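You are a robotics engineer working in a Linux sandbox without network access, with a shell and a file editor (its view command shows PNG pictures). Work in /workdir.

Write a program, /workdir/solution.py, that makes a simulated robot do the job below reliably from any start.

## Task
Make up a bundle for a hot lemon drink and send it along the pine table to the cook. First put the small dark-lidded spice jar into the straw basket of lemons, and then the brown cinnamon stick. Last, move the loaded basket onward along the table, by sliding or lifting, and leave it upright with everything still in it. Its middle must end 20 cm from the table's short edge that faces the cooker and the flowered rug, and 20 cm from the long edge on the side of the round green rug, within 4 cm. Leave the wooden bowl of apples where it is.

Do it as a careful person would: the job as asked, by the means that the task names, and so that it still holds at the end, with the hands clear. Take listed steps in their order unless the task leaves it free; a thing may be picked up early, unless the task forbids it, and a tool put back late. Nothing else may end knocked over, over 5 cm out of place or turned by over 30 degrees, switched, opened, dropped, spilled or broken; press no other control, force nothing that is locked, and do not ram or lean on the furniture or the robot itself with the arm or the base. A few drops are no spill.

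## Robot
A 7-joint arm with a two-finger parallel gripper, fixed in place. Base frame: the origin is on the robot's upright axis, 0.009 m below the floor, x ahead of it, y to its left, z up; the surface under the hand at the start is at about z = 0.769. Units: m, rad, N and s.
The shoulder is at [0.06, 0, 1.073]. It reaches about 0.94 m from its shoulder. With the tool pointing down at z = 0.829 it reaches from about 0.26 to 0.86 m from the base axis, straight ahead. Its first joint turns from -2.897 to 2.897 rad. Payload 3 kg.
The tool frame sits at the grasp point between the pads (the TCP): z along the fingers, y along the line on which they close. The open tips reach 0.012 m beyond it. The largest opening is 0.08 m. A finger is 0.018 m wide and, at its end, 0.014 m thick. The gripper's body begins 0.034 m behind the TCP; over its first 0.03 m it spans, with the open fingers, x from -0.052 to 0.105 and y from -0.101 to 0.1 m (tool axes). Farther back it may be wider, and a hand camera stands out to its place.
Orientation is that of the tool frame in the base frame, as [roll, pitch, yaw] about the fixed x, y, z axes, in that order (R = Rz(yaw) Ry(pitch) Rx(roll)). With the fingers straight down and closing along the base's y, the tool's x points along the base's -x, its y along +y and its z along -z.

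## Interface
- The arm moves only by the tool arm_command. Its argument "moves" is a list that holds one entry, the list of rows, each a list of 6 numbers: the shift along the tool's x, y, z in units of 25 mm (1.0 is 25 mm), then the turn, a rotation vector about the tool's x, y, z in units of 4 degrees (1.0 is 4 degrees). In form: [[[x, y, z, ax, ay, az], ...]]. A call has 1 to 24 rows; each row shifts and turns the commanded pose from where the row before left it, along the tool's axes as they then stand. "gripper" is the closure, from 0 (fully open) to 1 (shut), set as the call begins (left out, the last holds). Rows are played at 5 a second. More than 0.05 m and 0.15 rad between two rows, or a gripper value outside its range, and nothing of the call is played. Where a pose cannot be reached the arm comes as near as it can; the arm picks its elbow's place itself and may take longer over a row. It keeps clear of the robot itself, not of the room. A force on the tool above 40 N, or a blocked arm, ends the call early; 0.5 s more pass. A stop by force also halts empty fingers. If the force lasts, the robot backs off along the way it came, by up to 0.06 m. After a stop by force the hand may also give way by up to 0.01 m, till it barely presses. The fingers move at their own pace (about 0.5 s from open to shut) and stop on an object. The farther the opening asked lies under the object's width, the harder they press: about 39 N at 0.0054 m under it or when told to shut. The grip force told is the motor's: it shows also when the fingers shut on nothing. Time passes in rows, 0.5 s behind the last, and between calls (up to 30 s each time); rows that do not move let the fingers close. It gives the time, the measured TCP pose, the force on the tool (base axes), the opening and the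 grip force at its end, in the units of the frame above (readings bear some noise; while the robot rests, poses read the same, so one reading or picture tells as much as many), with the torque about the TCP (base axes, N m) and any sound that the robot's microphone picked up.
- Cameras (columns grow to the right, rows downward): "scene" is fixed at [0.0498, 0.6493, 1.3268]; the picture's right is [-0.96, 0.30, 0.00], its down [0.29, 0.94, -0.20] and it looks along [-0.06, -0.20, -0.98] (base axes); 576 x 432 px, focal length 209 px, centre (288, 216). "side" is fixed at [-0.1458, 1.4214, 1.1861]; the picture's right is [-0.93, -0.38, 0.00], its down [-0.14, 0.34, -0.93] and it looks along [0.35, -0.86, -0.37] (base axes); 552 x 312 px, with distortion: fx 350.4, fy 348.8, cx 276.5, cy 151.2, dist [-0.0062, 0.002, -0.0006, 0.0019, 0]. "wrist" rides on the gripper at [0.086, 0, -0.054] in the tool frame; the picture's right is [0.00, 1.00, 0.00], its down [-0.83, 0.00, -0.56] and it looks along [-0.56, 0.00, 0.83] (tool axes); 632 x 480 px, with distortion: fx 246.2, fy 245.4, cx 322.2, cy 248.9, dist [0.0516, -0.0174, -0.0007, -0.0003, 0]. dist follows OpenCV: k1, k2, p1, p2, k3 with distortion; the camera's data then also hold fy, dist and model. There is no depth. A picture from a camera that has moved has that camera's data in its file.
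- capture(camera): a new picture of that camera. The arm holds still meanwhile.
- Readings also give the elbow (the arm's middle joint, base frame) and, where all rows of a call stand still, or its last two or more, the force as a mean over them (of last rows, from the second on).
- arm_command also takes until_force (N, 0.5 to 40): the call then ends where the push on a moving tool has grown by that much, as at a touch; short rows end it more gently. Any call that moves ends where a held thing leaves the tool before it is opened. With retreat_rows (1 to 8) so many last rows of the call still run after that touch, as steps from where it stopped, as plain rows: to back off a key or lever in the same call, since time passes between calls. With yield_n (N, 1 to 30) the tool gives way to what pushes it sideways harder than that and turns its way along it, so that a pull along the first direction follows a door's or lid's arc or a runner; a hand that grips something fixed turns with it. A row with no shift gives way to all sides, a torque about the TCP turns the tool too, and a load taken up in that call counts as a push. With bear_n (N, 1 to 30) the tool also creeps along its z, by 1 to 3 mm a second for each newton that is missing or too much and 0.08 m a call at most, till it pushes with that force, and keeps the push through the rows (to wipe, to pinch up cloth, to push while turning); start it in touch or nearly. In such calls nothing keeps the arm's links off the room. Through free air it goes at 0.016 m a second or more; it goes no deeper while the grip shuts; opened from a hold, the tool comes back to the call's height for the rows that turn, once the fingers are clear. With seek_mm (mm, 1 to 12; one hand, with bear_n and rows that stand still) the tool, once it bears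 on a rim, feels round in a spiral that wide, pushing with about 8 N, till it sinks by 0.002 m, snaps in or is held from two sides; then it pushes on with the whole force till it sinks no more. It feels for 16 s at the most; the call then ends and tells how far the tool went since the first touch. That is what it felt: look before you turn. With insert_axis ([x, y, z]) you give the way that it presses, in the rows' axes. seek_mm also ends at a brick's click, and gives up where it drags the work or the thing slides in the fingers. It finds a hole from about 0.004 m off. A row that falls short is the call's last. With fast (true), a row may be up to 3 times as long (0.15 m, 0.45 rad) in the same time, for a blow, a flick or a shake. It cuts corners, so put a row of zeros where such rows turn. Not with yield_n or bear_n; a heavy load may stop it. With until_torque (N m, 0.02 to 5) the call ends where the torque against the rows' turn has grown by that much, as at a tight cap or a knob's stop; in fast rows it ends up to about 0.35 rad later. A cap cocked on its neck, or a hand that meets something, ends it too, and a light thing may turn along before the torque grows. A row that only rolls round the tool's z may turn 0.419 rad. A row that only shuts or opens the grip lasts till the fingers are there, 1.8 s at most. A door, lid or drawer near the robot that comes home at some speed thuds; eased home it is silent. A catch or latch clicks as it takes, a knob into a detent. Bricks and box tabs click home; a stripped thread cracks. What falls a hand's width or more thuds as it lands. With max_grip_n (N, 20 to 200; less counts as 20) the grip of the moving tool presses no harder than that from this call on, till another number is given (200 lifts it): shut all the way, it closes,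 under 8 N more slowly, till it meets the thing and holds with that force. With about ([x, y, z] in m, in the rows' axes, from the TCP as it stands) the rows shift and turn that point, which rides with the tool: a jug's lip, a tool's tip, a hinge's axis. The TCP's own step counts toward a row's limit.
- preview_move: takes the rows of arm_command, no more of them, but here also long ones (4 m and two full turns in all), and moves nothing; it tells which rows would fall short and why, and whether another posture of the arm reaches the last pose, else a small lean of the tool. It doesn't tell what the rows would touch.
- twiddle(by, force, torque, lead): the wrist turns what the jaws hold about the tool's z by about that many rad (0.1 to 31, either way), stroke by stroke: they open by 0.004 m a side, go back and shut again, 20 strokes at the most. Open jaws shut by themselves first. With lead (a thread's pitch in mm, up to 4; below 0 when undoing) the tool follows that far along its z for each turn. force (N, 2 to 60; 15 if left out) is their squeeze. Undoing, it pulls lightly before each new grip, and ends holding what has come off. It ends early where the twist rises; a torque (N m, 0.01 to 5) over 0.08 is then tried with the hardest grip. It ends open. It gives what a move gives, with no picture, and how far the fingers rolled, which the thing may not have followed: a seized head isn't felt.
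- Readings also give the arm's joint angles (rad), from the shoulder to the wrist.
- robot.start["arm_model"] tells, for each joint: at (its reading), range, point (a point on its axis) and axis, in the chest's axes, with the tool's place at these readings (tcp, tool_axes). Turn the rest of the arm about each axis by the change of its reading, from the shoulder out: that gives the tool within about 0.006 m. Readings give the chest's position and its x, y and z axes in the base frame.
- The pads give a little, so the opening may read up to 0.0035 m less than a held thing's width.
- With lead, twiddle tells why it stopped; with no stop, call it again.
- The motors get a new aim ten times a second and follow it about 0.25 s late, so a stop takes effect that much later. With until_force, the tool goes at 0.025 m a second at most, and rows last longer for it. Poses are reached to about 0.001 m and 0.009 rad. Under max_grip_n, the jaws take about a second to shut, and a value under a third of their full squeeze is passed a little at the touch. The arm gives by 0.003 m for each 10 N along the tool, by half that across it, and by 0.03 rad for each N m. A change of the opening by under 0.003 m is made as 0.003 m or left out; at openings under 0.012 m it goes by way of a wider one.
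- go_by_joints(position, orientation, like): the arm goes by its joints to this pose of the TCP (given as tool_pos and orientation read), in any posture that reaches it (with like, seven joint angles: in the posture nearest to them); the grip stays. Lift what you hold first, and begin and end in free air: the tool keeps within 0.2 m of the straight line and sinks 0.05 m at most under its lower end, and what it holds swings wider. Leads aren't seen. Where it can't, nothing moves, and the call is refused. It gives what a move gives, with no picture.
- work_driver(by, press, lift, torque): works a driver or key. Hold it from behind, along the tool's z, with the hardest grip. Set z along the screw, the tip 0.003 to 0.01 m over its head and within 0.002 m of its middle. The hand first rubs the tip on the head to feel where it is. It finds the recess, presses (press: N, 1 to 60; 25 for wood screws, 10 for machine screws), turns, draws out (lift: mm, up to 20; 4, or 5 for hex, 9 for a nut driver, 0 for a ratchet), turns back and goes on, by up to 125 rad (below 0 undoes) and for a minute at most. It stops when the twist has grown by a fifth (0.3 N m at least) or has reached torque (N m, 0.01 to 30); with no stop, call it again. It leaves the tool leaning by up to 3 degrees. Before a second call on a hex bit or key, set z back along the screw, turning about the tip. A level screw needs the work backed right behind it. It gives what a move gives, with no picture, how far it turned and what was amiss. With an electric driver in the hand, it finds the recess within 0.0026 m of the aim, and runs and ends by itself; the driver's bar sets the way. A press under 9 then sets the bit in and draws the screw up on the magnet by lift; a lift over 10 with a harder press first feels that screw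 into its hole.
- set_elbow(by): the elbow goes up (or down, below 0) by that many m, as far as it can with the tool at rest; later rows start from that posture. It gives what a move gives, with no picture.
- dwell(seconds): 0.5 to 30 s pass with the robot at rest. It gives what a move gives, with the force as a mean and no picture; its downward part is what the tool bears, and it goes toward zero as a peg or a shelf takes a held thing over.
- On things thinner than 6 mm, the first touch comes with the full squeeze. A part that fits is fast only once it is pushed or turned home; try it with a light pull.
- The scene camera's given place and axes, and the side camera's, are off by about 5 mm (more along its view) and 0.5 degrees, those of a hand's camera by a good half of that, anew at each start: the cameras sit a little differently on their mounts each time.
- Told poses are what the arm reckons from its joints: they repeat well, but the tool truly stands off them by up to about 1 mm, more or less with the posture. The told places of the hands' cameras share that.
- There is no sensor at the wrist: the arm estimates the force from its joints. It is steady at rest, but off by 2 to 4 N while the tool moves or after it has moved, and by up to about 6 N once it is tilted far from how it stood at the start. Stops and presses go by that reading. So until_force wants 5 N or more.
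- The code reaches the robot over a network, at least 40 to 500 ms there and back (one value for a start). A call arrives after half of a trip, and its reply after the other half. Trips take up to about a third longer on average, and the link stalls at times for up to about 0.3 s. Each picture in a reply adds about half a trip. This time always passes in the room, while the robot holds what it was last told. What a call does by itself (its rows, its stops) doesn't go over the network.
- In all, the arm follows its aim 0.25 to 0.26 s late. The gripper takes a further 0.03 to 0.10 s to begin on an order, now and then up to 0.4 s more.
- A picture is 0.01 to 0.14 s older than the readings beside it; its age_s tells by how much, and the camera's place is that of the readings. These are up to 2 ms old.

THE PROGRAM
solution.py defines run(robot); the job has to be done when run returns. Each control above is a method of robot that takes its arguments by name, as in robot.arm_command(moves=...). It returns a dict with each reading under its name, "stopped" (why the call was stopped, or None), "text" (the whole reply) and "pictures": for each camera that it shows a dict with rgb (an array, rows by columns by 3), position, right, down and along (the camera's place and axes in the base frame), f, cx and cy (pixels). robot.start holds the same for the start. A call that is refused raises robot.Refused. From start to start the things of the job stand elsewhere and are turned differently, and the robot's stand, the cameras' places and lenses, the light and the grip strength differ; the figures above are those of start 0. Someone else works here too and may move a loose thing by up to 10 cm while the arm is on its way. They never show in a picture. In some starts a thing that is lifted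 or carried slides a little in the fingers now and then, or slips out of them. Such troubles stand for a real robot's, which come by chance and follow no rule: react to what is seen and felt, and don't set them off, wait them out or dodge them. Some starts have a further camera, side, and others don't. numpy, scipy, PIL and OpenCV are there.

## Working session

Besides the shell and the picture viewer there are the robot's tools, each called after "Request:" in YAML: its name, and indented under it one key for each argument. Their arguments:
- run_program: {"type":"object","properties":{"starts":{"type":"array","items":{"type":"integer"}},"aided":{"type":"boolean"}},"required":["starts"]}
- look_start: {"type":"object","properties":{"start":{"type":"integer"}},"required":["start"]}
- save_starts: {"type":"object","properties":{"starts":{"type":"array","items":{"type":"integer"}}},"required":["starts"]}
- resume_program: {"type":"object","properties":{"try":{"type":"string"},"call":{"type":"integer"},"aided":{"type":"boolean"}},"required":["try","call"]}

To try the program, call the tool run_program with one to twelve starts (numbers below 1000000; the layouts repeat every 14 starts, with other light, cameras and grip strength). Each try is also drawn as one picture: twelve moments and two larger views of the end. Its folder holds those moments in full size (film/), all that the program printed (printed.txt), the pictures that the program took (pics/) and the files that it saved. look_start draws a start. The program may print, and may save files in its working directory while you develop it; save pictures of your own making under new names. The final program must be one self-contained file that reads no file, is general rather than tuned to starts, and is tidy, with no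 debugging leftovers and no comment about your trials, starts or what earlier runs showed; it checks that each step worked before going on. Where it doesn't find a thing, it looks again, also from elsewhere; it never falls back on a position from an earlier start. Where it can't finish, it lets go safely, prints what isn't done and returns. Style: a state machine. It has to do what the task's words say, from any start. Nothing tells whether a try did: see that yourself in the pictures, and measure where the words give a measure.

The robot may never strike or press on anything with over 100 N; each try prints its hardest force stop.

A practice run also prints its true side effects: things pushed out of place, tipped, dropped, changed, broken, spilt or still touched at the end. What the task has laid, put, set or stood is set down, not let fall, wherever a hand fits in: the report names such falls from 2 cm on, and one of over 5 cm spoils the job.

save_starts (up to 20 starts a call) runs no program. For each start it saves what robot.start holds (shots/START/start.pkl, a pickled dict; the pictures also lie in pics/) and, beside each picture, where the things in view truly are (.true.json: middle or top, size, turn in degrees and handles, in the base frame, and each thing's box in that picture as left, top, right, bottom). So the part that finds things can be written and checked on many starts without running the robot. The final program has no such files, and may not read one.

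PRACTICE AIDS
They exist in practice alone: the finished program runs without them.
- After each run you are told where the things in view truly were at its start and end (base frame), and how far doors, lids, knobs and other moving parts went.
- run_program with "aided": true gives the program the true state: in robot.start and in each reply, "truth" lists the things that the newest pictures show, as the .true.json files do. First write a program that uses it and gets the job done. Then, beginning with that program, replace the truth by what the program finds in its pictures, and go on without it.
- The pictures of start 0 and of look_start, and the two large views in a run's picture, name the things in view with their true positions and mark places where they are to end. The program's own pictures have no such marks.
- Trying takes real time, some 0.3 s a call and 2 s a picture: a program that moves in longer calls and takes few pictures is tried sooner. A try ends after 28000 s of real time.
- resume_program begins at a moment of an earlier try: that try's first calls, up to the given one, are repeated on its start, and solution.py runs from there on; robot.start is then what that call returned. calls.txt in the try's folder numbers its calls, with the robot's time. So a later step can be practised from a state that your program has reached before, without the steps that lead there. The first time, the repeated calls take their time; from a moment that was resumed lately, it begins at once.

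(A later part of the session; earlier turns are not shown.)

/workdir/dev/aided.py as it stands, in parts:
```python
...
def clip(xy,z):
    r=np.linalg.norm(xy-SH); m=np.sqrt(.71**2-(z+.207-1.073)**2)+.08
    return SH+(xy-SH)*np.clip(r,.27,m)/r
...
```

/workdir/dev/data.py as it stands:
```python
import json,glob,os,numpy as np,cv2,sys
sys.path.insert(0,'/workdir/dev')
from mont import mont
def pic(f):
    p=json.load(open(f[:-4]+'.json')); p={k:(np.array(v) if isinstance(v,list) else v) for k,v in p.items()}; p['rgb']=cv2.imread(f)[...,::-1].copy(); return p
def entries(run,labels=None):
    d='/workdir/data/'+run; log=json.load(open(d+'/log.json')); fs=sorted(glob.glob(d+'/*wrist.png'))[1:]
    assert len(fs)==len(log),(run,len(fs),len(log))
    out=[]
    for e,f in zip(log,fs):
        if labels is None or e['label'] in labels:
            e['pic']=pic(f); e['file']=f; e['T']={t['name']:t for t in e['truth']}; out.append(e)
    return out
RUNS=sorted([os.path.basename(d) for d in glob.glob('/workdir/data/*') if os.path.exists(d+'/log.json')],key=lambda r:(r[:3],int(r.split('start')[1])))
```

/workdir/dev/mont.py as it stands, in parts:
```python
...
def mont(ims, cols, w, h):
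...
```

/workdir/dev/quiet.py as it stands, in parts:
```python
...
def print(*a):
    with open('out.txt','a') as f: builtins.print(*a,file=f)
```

View /workdir/tmp/a.png

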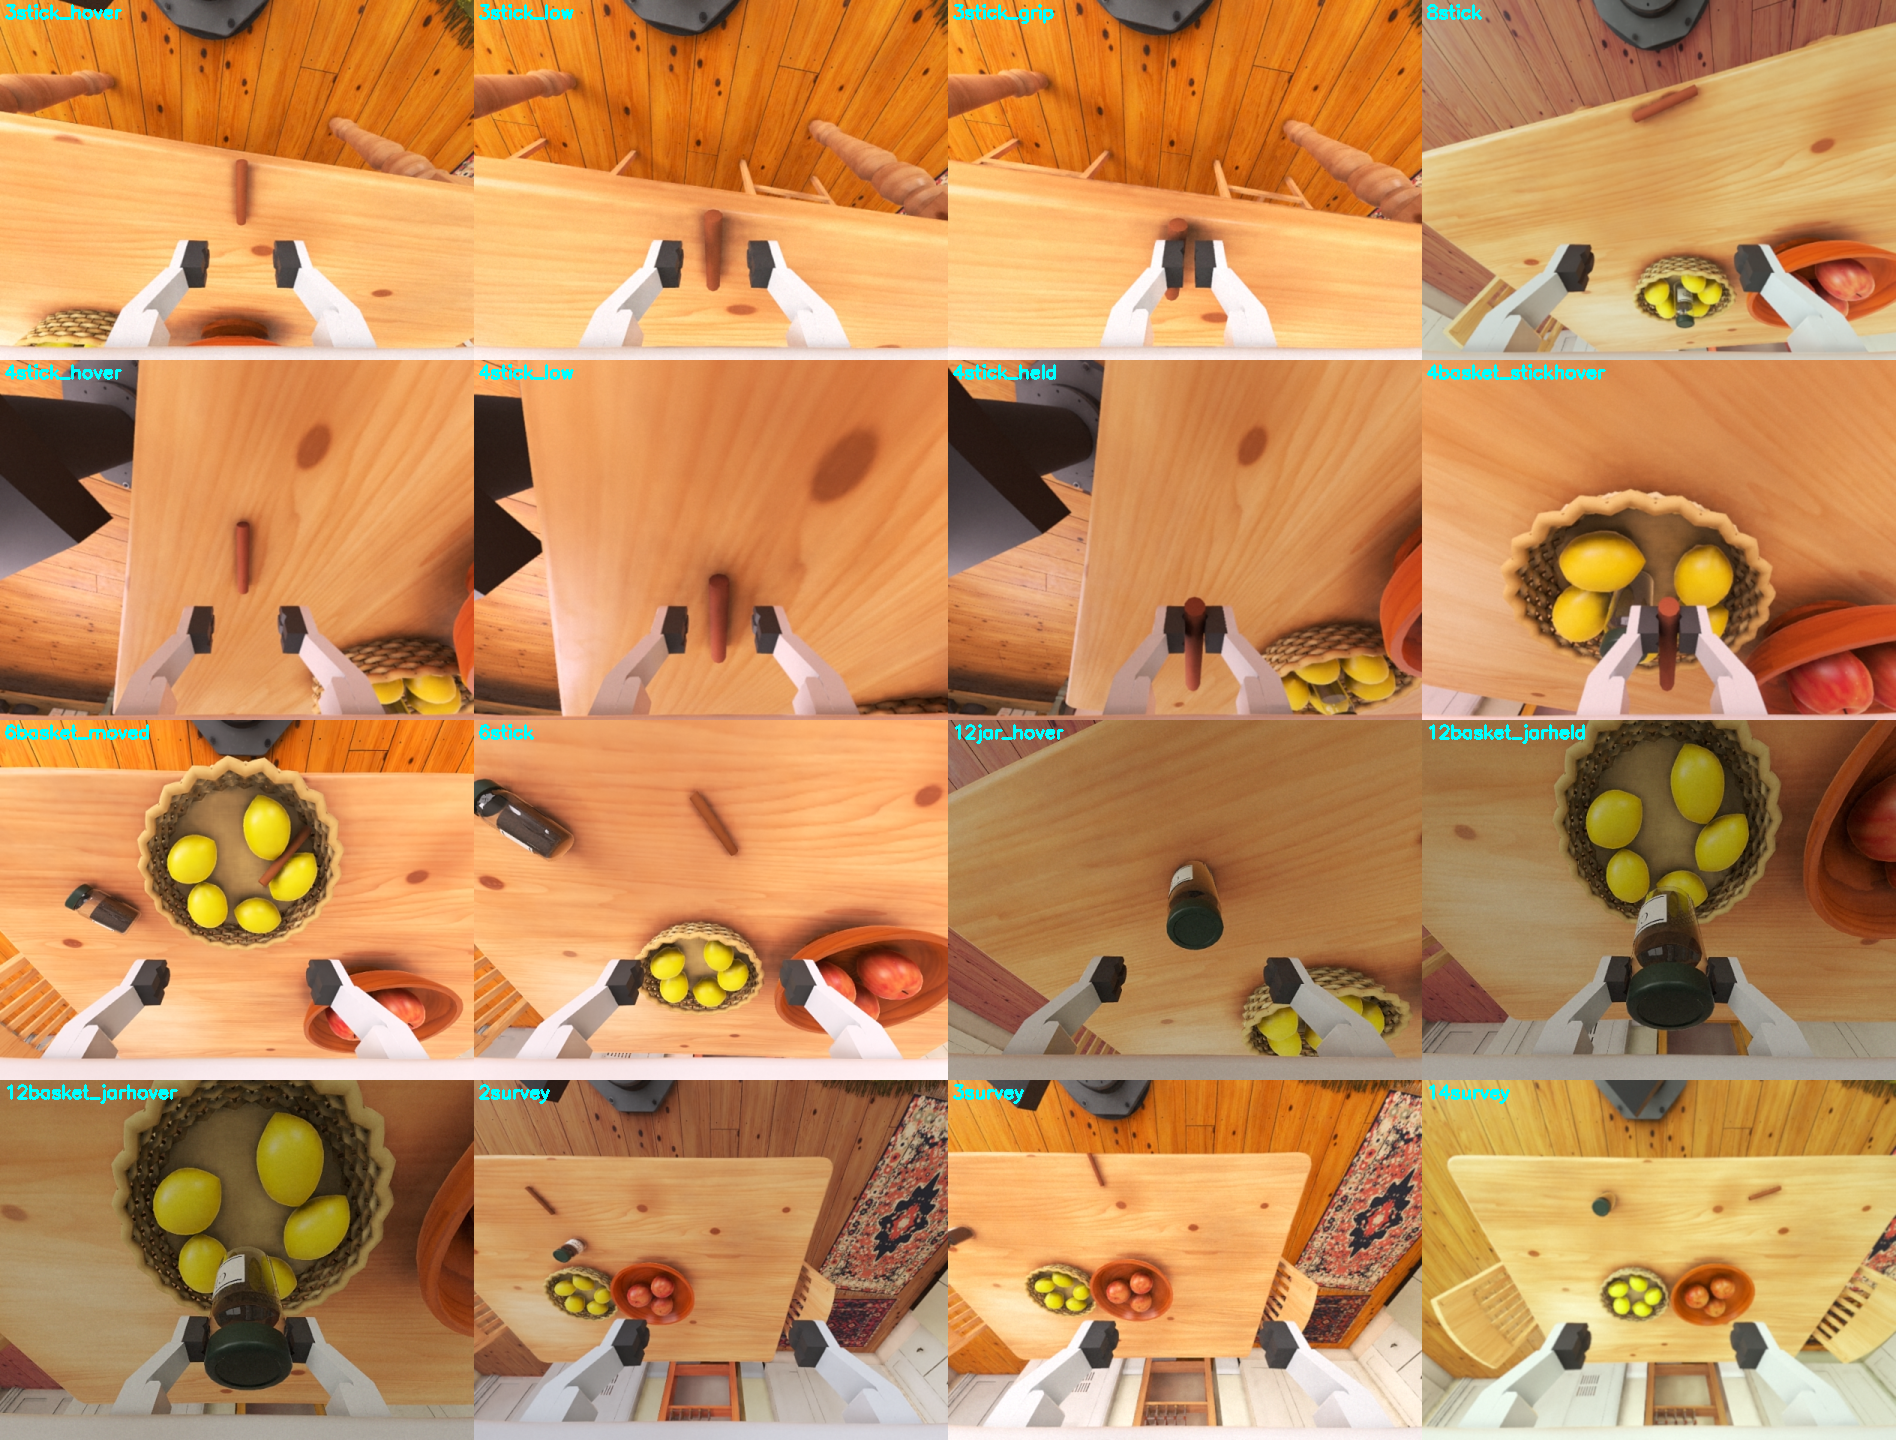

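```bash
cd /workdir; cat > dev/stat.py <<'E'
import sys; sys.path.insert(0,'dev')
from data import *
from scipy.spatial.transform import Rotation as Rot
from scipy import ndimage
np.set_printoptions(precision=2,suppress=True,linewidth=200)
def proj(p,X):
    A=np.array([p['right'],p['down'],p['along']]); c=(np.asarray(X)-p['position'])@A.T
    K=np.array([[p['f'],0,p['cx']],[0,p['fy'],p['cy']],[0,0,1]])
    return cv2.projectPoints(c.reshape(-1,3),np.zeros(3),np.zeros(3),K,p['dist'].astype(float))[0].reshape(-1,2)
def col(p,X,r=3):
    u,v=proj(p,X)[0].round().astype(int); return np.median(p['rgb'][v-r:v+r+1,u-r:u+r+1].reshape(-1,3),0)
def pads(es):
    im=np.max([cv2.GaussianBlur(e['pic']['rgb'].astype(np.float32),(0,0),1).max(2) for e in es],0)
    p=es[0]['pic']; K=np.array([[p['f'],0,p['cx']],[0,p['fy'],p['cy']],[0,0,1]]); out=[]; ar=[]
    for u0 in (202,442):
        w=im[300:405,u0-50:u0+50]; dark=np.median(w[40:60,42:58]); light=np.percentile(w,75)
        lab,_=ndimage.label(ndimage.binary_opening(w<(dark+light)/2,iterations=2)); m=ndimage.binary_fill_holes(lab==lab[50,50])
        v,u=ndimage.center_of_mass(m); out.append([u+u0-50,v+300]); ar.append(m.sum())
    n=cv2.undistortPoints(np.array(out).reshape(-1,1,2),K,p['dist'].astype(float)).reshape(-1,2)
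    depth=.088/np.linalg.norm(n[1]-n[0]); c=np.append(n.mean(0),1)*depth
    R=Rot.from_euler('xyz',es[0]['o']).as_matrix()
    return R.T@(p['position']+c@np.array([p['right'],p['down'],p['along']])-es[0]['p']),ar
if __name__=='__main__':
  Ps=[]
  for r in RUNS:
    c,ar=pads(entries(r,['sweep'])); Ps.append(c)
    e=entries(r,['basket'])[1]; T=e['T']; z=T['pine table']['top'][2]; b=np.array(T['straw basket']['centre']); p=e['pic']
    lem=np.median([col(p,t['centre'],8) for t in e['seen'] if t['name']=='lemon'],0)
    fl=col(p,[*b[:2],z],5); tab=np.median(p['rgb'][20:250,10:120].reshape(-1,3),0)
    e=entries(r,['jar'])[0]; lid=col(e['pic'],np.array(e['T']['cloves jar']['centre'])+[0,0,.042],8); wh=np.median(e['pic']['rgb'][465:478,200:440].reshape(-1,3),0); pad=np.median(e['pic']['rgb'][335:355,192:204].reshape(-1,3),0)
    e=entries(r,['stick'])[0]; u,v=proj(e['pic'],e['T']['cinnamon quill']['centre'])[0].astype(int); w=e['pic']['rgb'][v-8:v+9,u-8:u+9].reshape(-1,3); st=np.median(w[np.argsort(w[:,1])[:100]],0)
    e=entries(r,['survey'])[1]; ty=np.radians(T['pine table']['yaw']); bw=col(e['pic'],np.array(T['teak fruit bowl']['centre'])+[-.115*np.sin(ty),.115*np.cos(ty),.03],2)
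    f=lambda c:'%3d %3d %3d'%tuple(c)
    print('%3s'%r[9:],'tab',f(tab),'|lem',f(lem),'|flo',f(fl),'|lid',f(lid),'|stick',f(st),'|bowl',f(bw),'|wh',f(wh),'|pad',f(pad),(c*1000).round(1),*ar)
  print(np.mean(Ps,0)*1000,np.std(Ps,0)*1000)
E
mv dev/stat.py dev/colstat.py; python3 dev/colstat.py
```

```text
  0 tab 228 176 108 |lem 230 207  41 |flo 185 145  80 |lid  57  66  50 |stick 151  76  37 |bowl 194  72  26 |wh 237 223 210 |pad  92  79  73 [2.5 0.1 3.2] 2388 2380
  8 tab 246 202 127 |lem 255 246  51 |flo 194 167  95 |lid  52  66  52 |stick 144  67  42 |bowl 162  59  13 |wh 226 219 208 |pad  94  88  84 [0.6 0.7 1.7] 2439 2437
  1 tab 217 158 111 |lem 213 194  38 |flo 178 142  94 |lid  54  64  58 |stick 128  70  45 |bowl 126  48  15 |wh 234 219 239 |pad  62  47  43 [ 4.9 -2.9  0.7] 2680 2459
  2 tab 205 156 101 |lem 205 190  40 |flo 152 125  73 |lid  51  64  51 |stick 148  77  45 |bowl 188  64  14 |wh 224 220 227 |pad  87  78  80 [2.1 2.2 3.4] 2477 2421
  3 tab 255 218 138 |lem 255 254  42 |flo 216 172  92 |lid  62  74  59 |stick 177  88  51 |bowl 200  79  21 |wh 242 216 203 |pad  88  75  71 [2.5 0.5 2.3] 2498 2462
  4 tab 230 162 100 |lem 243 196  43 |flo 181 128  70 |lid  55  59  49 |stick 160  68  46 |bowl 150  50  17 |wh 224 166 132 |pad 104  87  88 [0.3 3.2 1. ] 2435 2480
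  5 tab 241 192 116 |lem 241 237  30 |flo 190 153  82 |lid  56  67  50 |stick 145  80  43 |bowl 172  74  22 |wh 233 225 200 |pad  82  72  61 [ 4.6 -0.6  4.8] 2351 2278
  6 tab 255 185 120 |lem 255 235  25 |flo 202 156  93 |lid  57  69  55 |stick 151  75  41 |bowl 168  64  20 |wh 251 222 213 |pad  86  71  68 [ 0.7 -2.   4.6] 2318 2219
  7 tab 255 217 127 |lem 250 245  44 |flo 195 161  93 |lid  57  75  58 |stick 154  75  45 |bowl 178  66  12 |wh 248 245 234 |pad  99  90  86 [0.5 0.9 1.8] 3088 2480
  9 tab 255 181 109 |lem 252 214  34 |flo 199 145  84 |lid  49  51  41 |stick 155  74  50 |bowl 166  61  12 |wh 236 208 206 |pad  92  73  71 [ 5.5 -1.4  1.8] 2562 2517
 10 tab 222 161 115 |lem 245 211  22 |flo 175 135  88 |lid  46  54  50 |stick 139  62  48 |bowl 166  54  12 |wh 243 227 249 |pad  96  84  91 [ 3.1 -0.4  3.3] 2392 2370
 12 tab 167 123  72 |lem 172 158  28 |flo 123 101  57 |lid  31  39  29 |stick 118  55  34 |bowl 129  53  17 |wh 154 142 129 |pad  46  38  33 [2.8 3.8 4.5] 2220 2377
 13 tab 201 157  98 |lem 194 182  38 |flo 153 128  72 |lid  43  54  42 |stick 106  59  37 |bowl 130  48  12 |wh 189 171 148 |pad  55  46  40 [ 5.1 -3.1 -0.8] 2761 2616
 14 tab 216 191 118 |lem 217 230  43 |flo 168 147  86 |lid  56  72  57 |stick 137  76  38 |bowl 188  81   3 |wh 233 240 226 |pad  94  91  84 [ 1.1 -1.4  2.8] 2391 2380
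[ 2.6  -0.02  2.5 ] [1.78 2.03 1.57]
```

```bash
cd /workdir; mkdir -p src; cat > src/10_geometry.py <<'E'
# ------------------------------------------------------------------ geometry

UP = np.array([0.0, 0.0, 1.0])


def unit(angle):
    return np.stack([np.cos(angle), np.sin(angle)], axis=-1)


def left_of(vector):
    return np.array([-vector[1], vector[0]])


def heading(vector):
    return float(np.arctan2(vector[1], vector[0]))


def wrap(angle, period=2 * np.pi):
    return (angle + period / 2) % period - period / 2


def length(vectors):
    return np.linalg.norm(vectors, axis=-1)


def at(xy, z):
    """Points with the given x, y and height."""
    xy = np.asarray(xy, float)[..., :2]
    return np.concatenate([xy, np.broadcast_to(z, xy.shape[:-1])[..., None]], axis=-1)


def blur(image, sigma):
    return cv2.GaussianBlur(np.asarray(image, np.float32), (0, 0), sigma)


def masked_blur(image, valid, sigma):
    return blur(image * valid, sigma) / np.maximum(blur(valid, sigma), 1e-3)


class Grid:
    """A square raster on a level plane; its first index runs along `angle`."""

    def __init__(self, centre, half, step, angle=0.0):
        self.centre, self.step = np.array(centre[:2], float), step
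        self.middle = int(round(half / step))
        self.axes = np.array([unit(angle), left_of(unit(angle))])
        self.xy = self.point(np.moveaxis(np.indices((2 * self.middle + 1,) * 2), 0, -1))

    def point(self, index):
        return self.centre + (np.asarray(index) - self.middle) * self.step @ self.axes

    def read(self, values, xy):
        index = (xy - self.centre) @ self.axes.T / self.step + self.middle
        flat = ndimage.map_coordinates(values, index.reshape(-1, 2).T, order=1, mode="nearest")
        return flat.reshape(index.shape[:-1])


E
cat > dev/t1.py <<'E'
import sys; sys.path.insert(0,'dev')
from data import *
from scipy import ndimage
exec(open('src/10_geometry.py').read())
from colstat import proj
def flat(p,g,z):
    X=at(g.xy,z); c=(X-p['position'])@np.array([p['right'],p['down'],p['along']]).T
    n=c[...,:2]/np.maximum(c[...,2:],1e-3); r2=np.minimum((n**2).sum(-1,keepdims=True),3)
    uv=(n*(1+p['dist'][0]*r2+p['dist'][1]*r2**2)*[p['f'],p['fy']]+[p['cx'],p['cy']]).astype(np.float32)
    m=np.ones((480,632),np.uint8); m[300:]=0
    return cv2.remap(blur(p['rgb'],.7),uv,None,cv2.INTER_LINEAR),cv2.remap(m,uv,None,cv2.INTER_NEAREST)>0
ims=[]
for r in ['005_start2','005_start3','005_start14','005_start12','004_start8']:
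    es=entries(r,['sweep']); z=es[-1]['T']['pine table']['top'][2]; t=heading(np.array(es[0]['p'][:2])-[.06,0])
    g=Grid(.55*unit(t),.8,.004,t); F=[flat(e['pic'],g,z) for e in es]
    L=[np.log(f[...,1]+5) for f,v in F]; V=[v for f,v in F]
    B=[(masked_blur(l,v,.7)-masked_blur(l,v,3))*v for l,v in zip(L,V)]
    num=0;den=0;cnt=0
    for i in range(3):
        for j in range(i):
            w=V[i]&V[j]; num=num+B[i]*B[j]*w; den=den+(B[i]**2+B[j]**2)/2*w; cnt=cnt+w*1.
    ncc=blur(num,4)/(blur(den,4)+1e-7); dif=np.sqrt(np.maximum(blur(den-num,3),0)/(blur(cnt,3)+1e-3))
    mean=sum(f*v[...,None] for f,v in F)/np.maximum(sum(v*1. for v in V),1)[...,None]
    G=lambda a:np.repeat(np.clip(a,0,255).astype(np.uint8)[...,None],3,2)
    ims.append([(r[9:],mean.astype(np.uint8)),('ncc',G(ncc*255)),('dif',G(dif*8000))])
cv2.imwrite('tmp/a.png',mont([x[k] for k in range(3) for x in ims],5,380,380)[...,::-1])
E
python3 dev/t1.py
```

```text
(no output)
```

View /workdir/tmp/a.png

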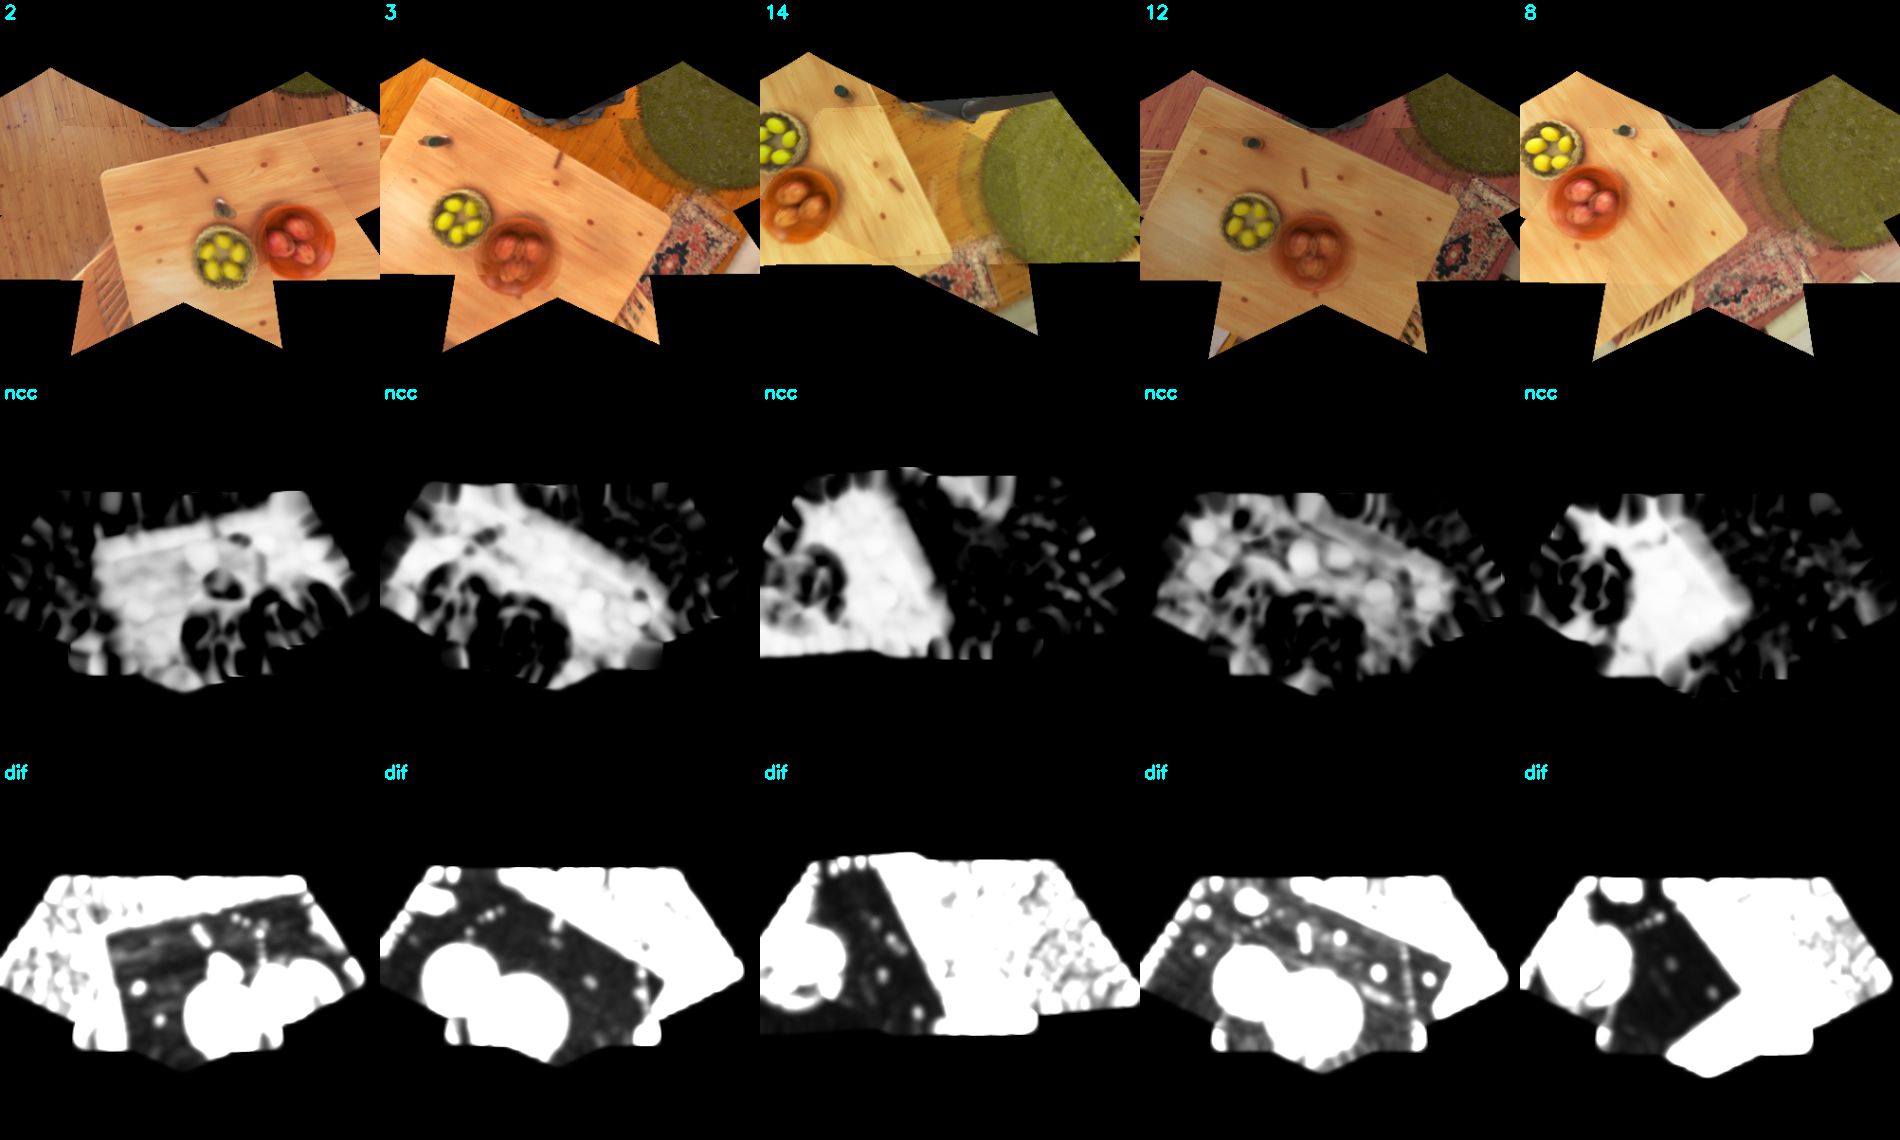

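```bash
cd /workdir; cat > src/00_head.py <<'E'
"""Put the spice jar and the cinnamon stick into the lemon basket, then slide it to the cook.

The program is a state machine (class Job). Things are measured with the wrist camera,
looked at again before each touch, and checked after each step. Units: m, rad, N.
"""

import itertools
from collections import Counter
from dataclasses import dataclass, field
from enum import Enum, auto

import cv2
import numpy as np
from scipy import ndimage
from scipy.spatial.transform import Rotation

# The task.
GOAL_INSET = 0.20
GOAL_TOLERANCE = 0.04

# Rough sizes of the things; heights count from the table top.
RIM_HEIGHT = 0.047
RIM_WIDTH = 0.014
BASKET_FLOOR = 0.005
LEMON_MIDDLE = 0.033
LEMON_TOP = 0.063
BOWL_RIM = 0.088
BOWL_TOP = 0.105
JAR_RADIUS = 0.022
JAR_LENGTH = 0.085
LID_DEPTH = 0.014
STICK_RADIUS = 0.006
STICK_LENGTHS = (0.070, 0.096)

# The robot.
SHOULDER = np.array([0.06, 0.0, 1.073])
FULL_OPENING = 0.08
TIP = 0.0123
PADS_MIDDLE = np.array([0.0026, 0.0, 0.0025])
PADS_APART = 0.088


E
cat > src/20_view.py <<'E'
# ------------------------------------------------------------------ pictures


class View:
    """A picture with its camera model. `clear` is false where the hand is in the way."""

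    def __init__(self, picture):
        self.position = np.array(picture["position"], float)
        self.axes = np.array([picture["right"], picture["down"], picture["along"]], float)
        self.focal = np.array([picture["f"], picture.get("fy", picture["f"])], float)
        self.middle = np.array([picture["cx"], picture["cy"]], float)
        self.dist = np.array(picture.get("dist", np.zeros(5)), float)
        self.rgb = blur(picture["rgb"], 0.7)
        self.clear = np.ones(self.rgb.shape[:2], bool)

    def project(self, points):
        local = (points - self.position) @ self.axes.T
        flat = local[..., :2] / np.maximum(local[..., 2:], 0.01)
        r2 = np.minimum((flat**2).sum(axis=-1, keepdims=True), 3.0)
        return flat * (1 + self.dist[0] * r2 + self.dist[1] * r2**2) * self.focal + self.middle

    def rays(self, pixels):
        """Directions through the pixels, scaled to a depth of one."""
        seen = ((np.asarray(pixels, float) - self.middle) / self.focal).reshape(-1, 1, 2)
        return at(cv2.undistortPoints(seen, np.eye(3), self.dist)[:, 0], 1.0) @ self.axes

    def outline(self, points):
        """The pixels that a convex body with these corners covers."""
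        hull = cv2.convexHull(np.round(self.project(points) * 8).astype(np.int32))
        return cv2.fillConvexPoly(np.zeros(self.clear.shape, np.uint8), hull, 1, shift=3) > 0

    def flatten(self, grid, z):
        """The picture as it falls on the grid at height z, and where it is valid."""
        pixels = self.project(at(grid.xy, z)).astype(np.float32)
        rgb = cv2.remap(self.rgb, pixels, None, cv2.INTER_LINEAR, borderMode=cv2.BORDER_REPLICATE)
        return rgb, cv2.remap(self.clear.astype(np.uint8), pixels, None, cv2.INTER_NEAREST) > 0


def redness(rgb):
    return np.log((rgb[..., 0] + 2) / (rgb[..., 1] + 2))


def blueness(rgb):
    return (rgb[..., 2] + 2) / (rgb[..., 1] + 2)


def lightness(rgb):
    return np.log(rgb[..., 1] + 5)


def is_wood(rgb):
    return (redness(rgb) > -0.02) & (redness(rgb) < 0.65) & (blueness(rgb) < 0.88)


def is_teak(rgb):
    return (redness(rgb) > 0.72) & (blueness(rgb) < 0.55)


def is_lemon(rgb):
    return (redness(rgb) < 0.38) & (blueness(rgb) < 0.36) & (rgb[..., 1] > 50)


def is_rug_green(rgb):
    return (redness(rgb) < 0.13) & (blueness(rgb) < 0.72)


def tidy(mask, size):
    """The mask without specks and threads thinner than `size` cells."""
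    disc = cv2.getStructuringElement(cv2.MORPH_ELLIPSE, (size, size))
    return cv2.morphologyEx(mask.astype(np.uint8), cv2.MORPH_OPEN, disc) > 0


def patches(mask, least=1):
    """The connected parts of a mask that have at least so many cells, largest first."""
    labels, _ = ndimage.label(mask)
    sizes = np.bincount(labels.ravel())[1:]
    return [labels == i + 1 for i in np.argsort(-sizes)[:12] if sizes[i] >= least]


def vote(views, grid, z, test):
    """Per cell, the share of the views that see it in which it passes the colour test."""
    flats = [view.flatten(grid, z) for view in views]
    passed = np.sum([test(rgb) & valid for rgb, valid in flats], axis=0)
    return passed / np.maximum(np.sum([valid for _, valid in flats], axis=0), 1)


def mount_error(views, pose):
    """How far the wrist camera truly sits from its told place, in the tool's axes.

    The open pads are the parts that stay dark in all views; `pose` goes with the last one.
    """
    view = views[-1]
    brightest = np.max([each.rgb.max(axis=-1) for each in views], axis=0)
    centres = []
    for side in (-0.5, 0.5):
        expected = view.project(pose.place(PADS_MIDDLE + [0, side * PADS_APART, 0]))
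        left, top = np.round(expected).astype(int) - 55
        window = brightest[top:top + 111, left:left + 111]
        dark = tidy(window < 1.3 * np.percentile(window[43:68, 45:66], 75), 7)
        pad = [part for part in patches(dark, 1500) if part[55, 55] and part.sum() < 3300]
        if not pad:
            return np.zeros(3)
        row, column = ndimage.center_of_mass(ndimage.binary_fill_holes(pad[0]))
        centres.append([left + column, top + row])
    rays = view.rays(centres)
    seen = view.position + rays.mean(axis=0) * PADS_APART / length(rays[1] - rays[0])
    return PADS_MIDDLE - (seen - pose.position) @ pose.matrix


E
cat > src/30_table.py <<'E'
# ------------------------------------------------------------------ the table


@dataclass
class Table:
    """The top: `near` is its long edge along `across`, `ends` its short edges along `along`."""

    z: float
    angle: float
    near: float
    ends: list

    @property
    def across(self):
        return unit(self.angle)

    @property
    def along(self):
        return left_of(self.across)

    def point(self, inset, station):
        return (self.near + inset) * self.across + station * self.along

    def inset(self, xy):
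        return xy @ self.across - self.near

    def end_margin(self, xy):
        return np.minimum(xy @ self.along - self.ends[0], self.ends[1] - xy @ self.along)

    def margin(self, xy):
        """How far a point lies inside the part of the top that the arm works on."""
        inset = self.inset(xy)
        return np.minimum(np.minimum(inset, 0.75 - inset), self.end_margin(xy))


def agreement(views, grid, z):
    """Per cell, how alike the views' fine patterns are at height z, and how much they differ."""
    total = squares = count = wood = 0.0
    for view in views:
        rgb, valid = view.flatten(grid, z)
        shade = lightness(rgb)
        detail = (masked_blur(shade, valid, 0.7) - masked_blur(shade, valid, 3)) * valid
        total, squares = total + detail, squares + detail**2
        count, wood = count + valid, wood + (is_wood(rgb) & valid)
    shared = count > 1
    power = masked_blur(squares / np.maximum(count, 1), shared, 3)
    common = masked_blur((total**2 - squares) / np.maximum(count * (count - 1), 1), shared, 3)
    usable = shared & (wood > 0.7 * count)
    difference = np.sqrt(np.maximum(power - common, 0))
    return common / (power + 1e-6) * usable, np.where(usable, difference, 1.0)


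def find_height(views, grid):
    """The height at which the wood grain of all views coincides."""
    z = 0.76
    for step, count in ((0.012, 4), (0.003, 3)):
        heights = z + step * np.arange(-count, count + 1)
        scores = [(np.maximum(agreement(views, grid, h)[0], 0) ** 2).sum() for h in heights]
        z = heights[np.argmax(scores)]
    return z


def fit_edge(views, z, middle, outward, half):
    """The straight edge near `middle`: a point on it and its outward angle, or None."""
    run = np.linspace(-half, half, 60)
    offsets, slopes = np.arange(-0.03, 0.051, 0.002), np.arange(-0.09, 0.091, 0.003)
    depth = offsets[:, None, None] + slopes[None, :, None] * run
    normal = unit(outward)
    points = middle + run[:, None] * left_of(normal) + depth[..., None] * normal
    grid = Grid(middle, half + 0.02, 0.002, outward)
    total = count = 0.0
    for view in views:
        rgb, valid = view.flatten(grid, z)
        valid = ndimage.binary_erosion(valid, iterations=4)
        change = ndimage.gaussian_filter(np.log(rgb + 20), (1.5, 3, 0), order=(1, 0, 0))
        total, count = total + change * valid[..., None], count + valid
    strength = grid.read(length(total) / np.maximum(count, 1), points)
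    score = np.sqrt(strength).mean(axis=-1) ** 2
    i, j = np.unravel_index(score.argmax(), score.shape)
    if score[i, j] < max(0.012, 2.5 * np.median(score[:5])):
        return None
    return middle + offsets[i] * normal, outward - np.arctan(slopes[j])


def find_table(views):
    """The table top with the edges that the views show; an unseen short edge is None."""
    centre = np.mean([view.position[:2] + 0.4 * view.axes[2, :2] for view in views], axis=0)
    z = find_height(views, Grid(centre, 0.5, 0.004))
    grid = Grid(centre, 0.95, 0.004)
    alike, difference = agreement(views, grid, z)
    sure = alike > 0.5
    if sure.sum() * grid.step**2 < 0.03:
        return None
    parts = patches(tidy(difference < 2 * np.percentile(difference[sure], 40), 7), 300)
    top = np.any([part for part in parts if alike[part].mean() > 0.3] or [False], axis=0)
    if top.sum() * grid.step**2 < 0.05:
        return None

    # The grain runs along the table, so the shade changes fastest across it.
    doubled = 0j
    for view in views:
        rgb, valid = view.flatten(grid, z)
        dx, dy = np.gradient(lightness(rgb))
        change = (dx + 1j * dy)[top & ndimage.binary_erosion(valid, iterations=2)]
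        doubled += (change**2 / (abs(change) + 1e-6)).sum()
    cells = grid.xy[top]
    angle = np.angle(doubled) / 2
    if cells.mean(axis=0) @ unit(angle) < 0:
        angle += np.pi

    table = Table(z, angle, np.percentile(cells @ unit(angle), 1) - 0.015, [None, None])
    first, last = np.percentile(cells[table.inset(cells) < 0.08] @ table.along, [3, 97])
    middle = table.point(0, (first + last) / 2)
    edge = fit_edge(views, z, middle, angle + np.pi, max((last - first) / 2, 0.1))
    if edge is None:
        return None
    table.angle = wrap(edge[1] + np.pi)
    table.near = edge[0] @ table.across
    for i, (side, share) in enumerate(((-1, 0.3), (1, 99.7))):
        station = np.percentile(cells @ table.along, share) + side * 0.02
        edge = fit_edge(views, z, table.point(0.16, station), table.angle + side * np.pi / 2, 0.11)
        if edge is not None:
            table.ends[i] = edge[0] @ table.along
    return table


def find_goal(views, table):
    """Where the basket is to end, judged by the two rugs; None if they don't show."""
    grid = Grid(table.point(-0.3, np.mean(table.ends)), 1.7, 0.008)
    inset, station = table.inset(grid.xy), grid.xy @ table.along
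    green = pattern = count = 0.0
    for view in views:
        rgb, valid = view.flatten(grid, 0.0)
        crossing = grid.xy + (view.position[:2] - grid.xy) * table.z / view.position[2]
        valid &= np.minimum(table.inset(crossing), table.end_margin(crossing)) < -0.03
        valid &= table.inset(crossing) < 0.25
        shade = lightness(rgb)
        pattern = pattern + abs(shade - masked_blur(shade, valid, 4)) * valid
        green, count = green + (is_rug_green(blur(rgb, 2)) & valid), count + valid
    seen = count > 0
    green = tidy(green > count / 2, 9)
    flowered = tidy((masked_blur(pattern / np.maximum(count, 1), seen, 5) > 0.11) & seen, 15)
    beyond = flowered & ~green & (inset > -0.2)
    areas = [(beyond & (side * (station - end) > 0.1)).sum() * grid.step**2
             for side, end in zip((-1, 1), table.ends)]
    DEBUG.append((areas,(green & (inset < 0)).sum() * grid.step**2,green,flowered,masked_blur(pattern / np.maximum(count, 1), seen, 5)))
    if (green & (inset < 0)).sum() * grid.step**2 < 0.03 or max(areas) < 0.03 + 2 * min(areas):
        return None
    if areas[1] > areas[0]:
        return table.point(GOAL_INSET, table.ends[1] - GOAL_INSET)
    return table.point(GOAL_INSET, table.ends[0] + GOAL_INSET)


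E
cat > src/15_hand.py <<'E'
# ------------------------------------------------------------------ the hand


def bearing(xy):
    """The direction in which the arm reaches out to a point."""
    return heading(xy[:2] - SHOULDER[:2])


@dataclass
class Pose:
    """A pose of the tool. Fingers down, its camera looks toward `yaw`; `lean` then tips it."""

    position: np.ndarray
    yaw: float
    lean: np.ndarray = field(default_factory=lambda: np.zeros(2))

    @classmethod
    def from_reading(cls, reading):
        matrix = Rotation.from_euler("xyz", reading["orientation"]).as_matrix()
        back = -matrix[:, 2]
        lean = unit(heading(back)) * np.arctan2(length(back[:2]), back[2])
        upright = Rotation.from_rotvec(-at(left_of(lean), 0)).apply(matrix[:, 0])
        return cls(np.array(reading["tool_pos"], float), heading(-upright), lean)

    @property
    def matrix(self):
        turn = Rotation.from_rotvec(at(left_of(self.lean), 0)) * Rotation.from_rotvec(self.yaw * UP)
        return turn.as_matrix() * [-1, 1, -1]

    @property
    def twist(self):
        """The wrist's turn from the middle of its range."""
        return wrap(self.yaw - bearing(self.position) - np.pi / 4)

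    def place(self, points):
        """Points given in the tool's axes, in the base frame."""
        return self.position + np.asarray(points) @ self.matrix.T

    def shifted(self, by):
        return Pose(self.position + by, self.yaw, self.lean)

    def at_height(self, z):
        return Pose(at(self.position, z), self.yaw, self.lean)

    def backed(self, distance):
        return self.shifted(-distance * self.matrix[:, 2])

    def in_reach(self):
        """A quick estimate from the arm's lengths and the wrist's range."""
        wrist = self.place([0, 0, -0.207]) - SHOULDER
        axial = wrist @ self.matrix[:, 2]
        stretch = np.hypot(axial, np.sqrt(max(wrist @ wrist - axial**2, 0)) - 0.088)
        return stretch < 0.708 and length(wrist[:2]) > 0.22 and abs(self.twist) < 2.6


def box(xs, ys, zs):
    """Points that fill a box, some 12 mm apart."""
    ticks = [np.linspace(a, b, 2 + int(abs(b - a) / 0.012)) for a, b in (xs, ys, zs)]
    return np.array(list(itertools.product(*ticks)))


def finger(side, opening, grow=0.0):
    """Points on one finger, in the tool's axes."""
    inner, half = opening / 2 - grow, 0.009 + grow
    return np.array([[x, side * (inner + share * (thick + 2 * grow)), z]
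                     for z, thick in ((TIP + grow, 0.014), (0.0, 0.015), (-0.012, 0.018),
                                      (-0.024, 0.026), (-0.04, 0.027))
                     for x in (-half, 0, half) for share in (0, 0.5, 1)])


PALM = box((-0.021, 0.021), (-0.101, 0.101), (-0.055, -0.036))
HAND = np.concatenate([
    PALM,
    box((-0.031, 0.031), (-0.103, 0.103), (-0.1, -0.06)),
    box((-0.054, -0.03), (-0.02, 0.02), (-0.1, -0.055)),
    box((0.068, 0.107), (-0.018, 0.018), (-0.08, -0.04)),
    box((-0.045, 0.045), (-0.07, 0.07), (-0.13, -0.11)),
])


E
cat > dev/lib.py <<'E'
import sys,glob; sys.path.insert(0,'/workdir/dev')
from data import *
DEBUG=[]
for _f in sorted(glob.glob('/workdir/src/*.py')): exec(compile(open(_f).read(),_f,'exec'))
np.set_printoptions(precision=1,suppress=True,linewidth=200)
def pose_of(e): return Pose.from_reading(dict(tool_pos=e['p'],orientation=e['o']))
def view_of(e,err=np.zeros(3)):
    v=View(e['pic']); p=pose_of(e); v.position+=p.matrix@err
    for part in (finger(-1,e['opening'],.003),finger(1,e['opening'],.003),PALM): v.clear&=~v.outline(p.place(part))
    return v
def calib(r):
    es=entries(r,['sweep','survey']); return mount_error([view_of(e) for e in es],pose_of(es[-1]))
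def true_table(T):
    t=T['pine table']; a=np.radians(t['yaw']); c=np.array(t['top'][:2])
    return Table(t['top'][2],a,c@unit(a)-.171,[c@left_of(unit(a))-.61,c@left_of(unit(a))+.609])
E
cat > dev/t2.py <<'E'
from lib import *
import time
ims=[]
for r in RUNS:
    err=calib(r); es=entries(r,['sweep','survey']); tt=true_table(es[-1]['T']); V=[view_of(e,err) for e in es]
    t0=time.time(); a=find_table(V[:3]); t=find_table(V); 
    f=lambda t:'none' if t is None else 'dz %5.1f da %5.1f dn %5.1f ends %s'%((t.z-tt.z)*1e3,np.degrees(t.angle-tt.angle),(t.near-tt.near)*1e3,[None if e is None else round((e-x)*1e3) for e,x in zip(t.ends,tt.ends)])
    g=find_goal(V,tt); d=DEBUG[-1]
    print('%3s'%r[9:],err*1e3,f(a),'|',f(t),'%.2f %.2f %.2f'%(*d[0],d[1]),round(time.time()-t0,1))
    ims.append((r[9:],np.clip(np.dstack([d[3]*120,d[2]*120,0*d[3]])+d[4][...,None]*700,0,255).astype(np.uint8)))
cv2.imwrite('tmp/a.png',mont(ims,5,250,250)[...,::-1])
E
python3 dev/t2.py
```

```text
  0 [-0.  -0.4 -0.2] dz  -3.0 da   0.1 dn  -3.0 ends [None, -6] | dz  -3.0 da   0.1 dn  -4.5 ends [8, -7] 0.00 0.51 1.41 1.8
  8 [1.6 1.  0.7] dz   3.0 da   0.1 dn  -4.9 ends [None, -10] | dz   0.0 da   0.1 dn  -4.9 ends [12, -7] 0.00 0.53 1.50 1.6
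  1 [-0.7  2.2  1.8] dz -13.0 da  -0.8 dn  -4.6 ends [8, None] | dz  -4.0 da  -0.5 dn  -4.4 ends [9, -2] 0.00 0.39 0.00 1.7
  2 [ 0.1 -2.3 -0.6] dz   3.0 da  -0.1 dn  -4.8 ends [18, None] | dz   0.0 da  -0.0 dn  -3.9 ends [15, -3] 0.00 0.40 0.06 1.7
  3 [-0.6  0.1  0.2] dz  -2.0 da   0.3 dn  -4.3 ends [None, -10] | dz  -2.0 da   0.2 dn  -4.7 ends [8, -6] 0.00 0.56 1.05 1.7
  4 [ 2.7 -3.1  1.7] dz  -8.0 da  -0.1 dn  -0.9 ends [4, None] | dz  -2.0 da   0.2 dn  -1.4 ends [5, -8] 0.00 0.39 0.00 1.7
  5 [0. 0. 0.] dz  -1.0 da  -0.0 dn  -6.9 ends [254, -14] | dz  -1.0 da  -0.2 dn  -6.3 ends [13, -12] 0.00 0.39 1.71 1.6
  6 [ 2.   1.7 -2.1] dz   4.0 da   0.2 dn   0.5 ends [15, None] | dz  -2.0 da   0.5 dn  -2.0 ends [8, -8] 0.00 0.37 0.00 1.6
  7 [-0.5  0.   1. ] dz   7.0 da  -0.1 dn  -4.2 ends [268, -18] | dz   4.0 da  -0.4 dn  -6.0 ends [13, -11] 0.00 0.49 1.45 1.8
  9 [-0.5  0.5  0.6] dz   6.0 da  -0.2 dn  -3.8 ends [None, -15] | dz   0.0 da  -0.5 dn  -8.5 ends [15, -4] 0.00 0.40 0.00 1.7
 10 [-0.3  0.4 -0.7] dz   6.0 da   0.3 dn  -3.3 ends [13, -25] | dz   0.0 da   0.1 dn  -3.8 ends [-255, -12] 0.00 0.46 0.00 1.7
 12 [-0.1 -3.3 -2.3] dz  -9.0 da   0.1 dn  -2.3 ends [9, 3] | dz  -3.0 da   0.2 dn  -3.3 ends [-251, -2] 0.00 0.38 0.66 1.7
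 13 [0.2 2.1 2.7] dz   0.0 da  -0.1 dn  -4.8 ends [None, -8] | dz   3.0 da  -0.3 dn  -6.8 ends [16, -8] 0.00 0.52 1.40 1.7
 14 [1.2 1.8 0.3] dz   3.0 da  -0.1 dn  -8.4 ends [340, -12] | dz   3.0 da   0.0 dn  -5.8 ends [8, -15] 0.00 0.35 1.46 1.8
```

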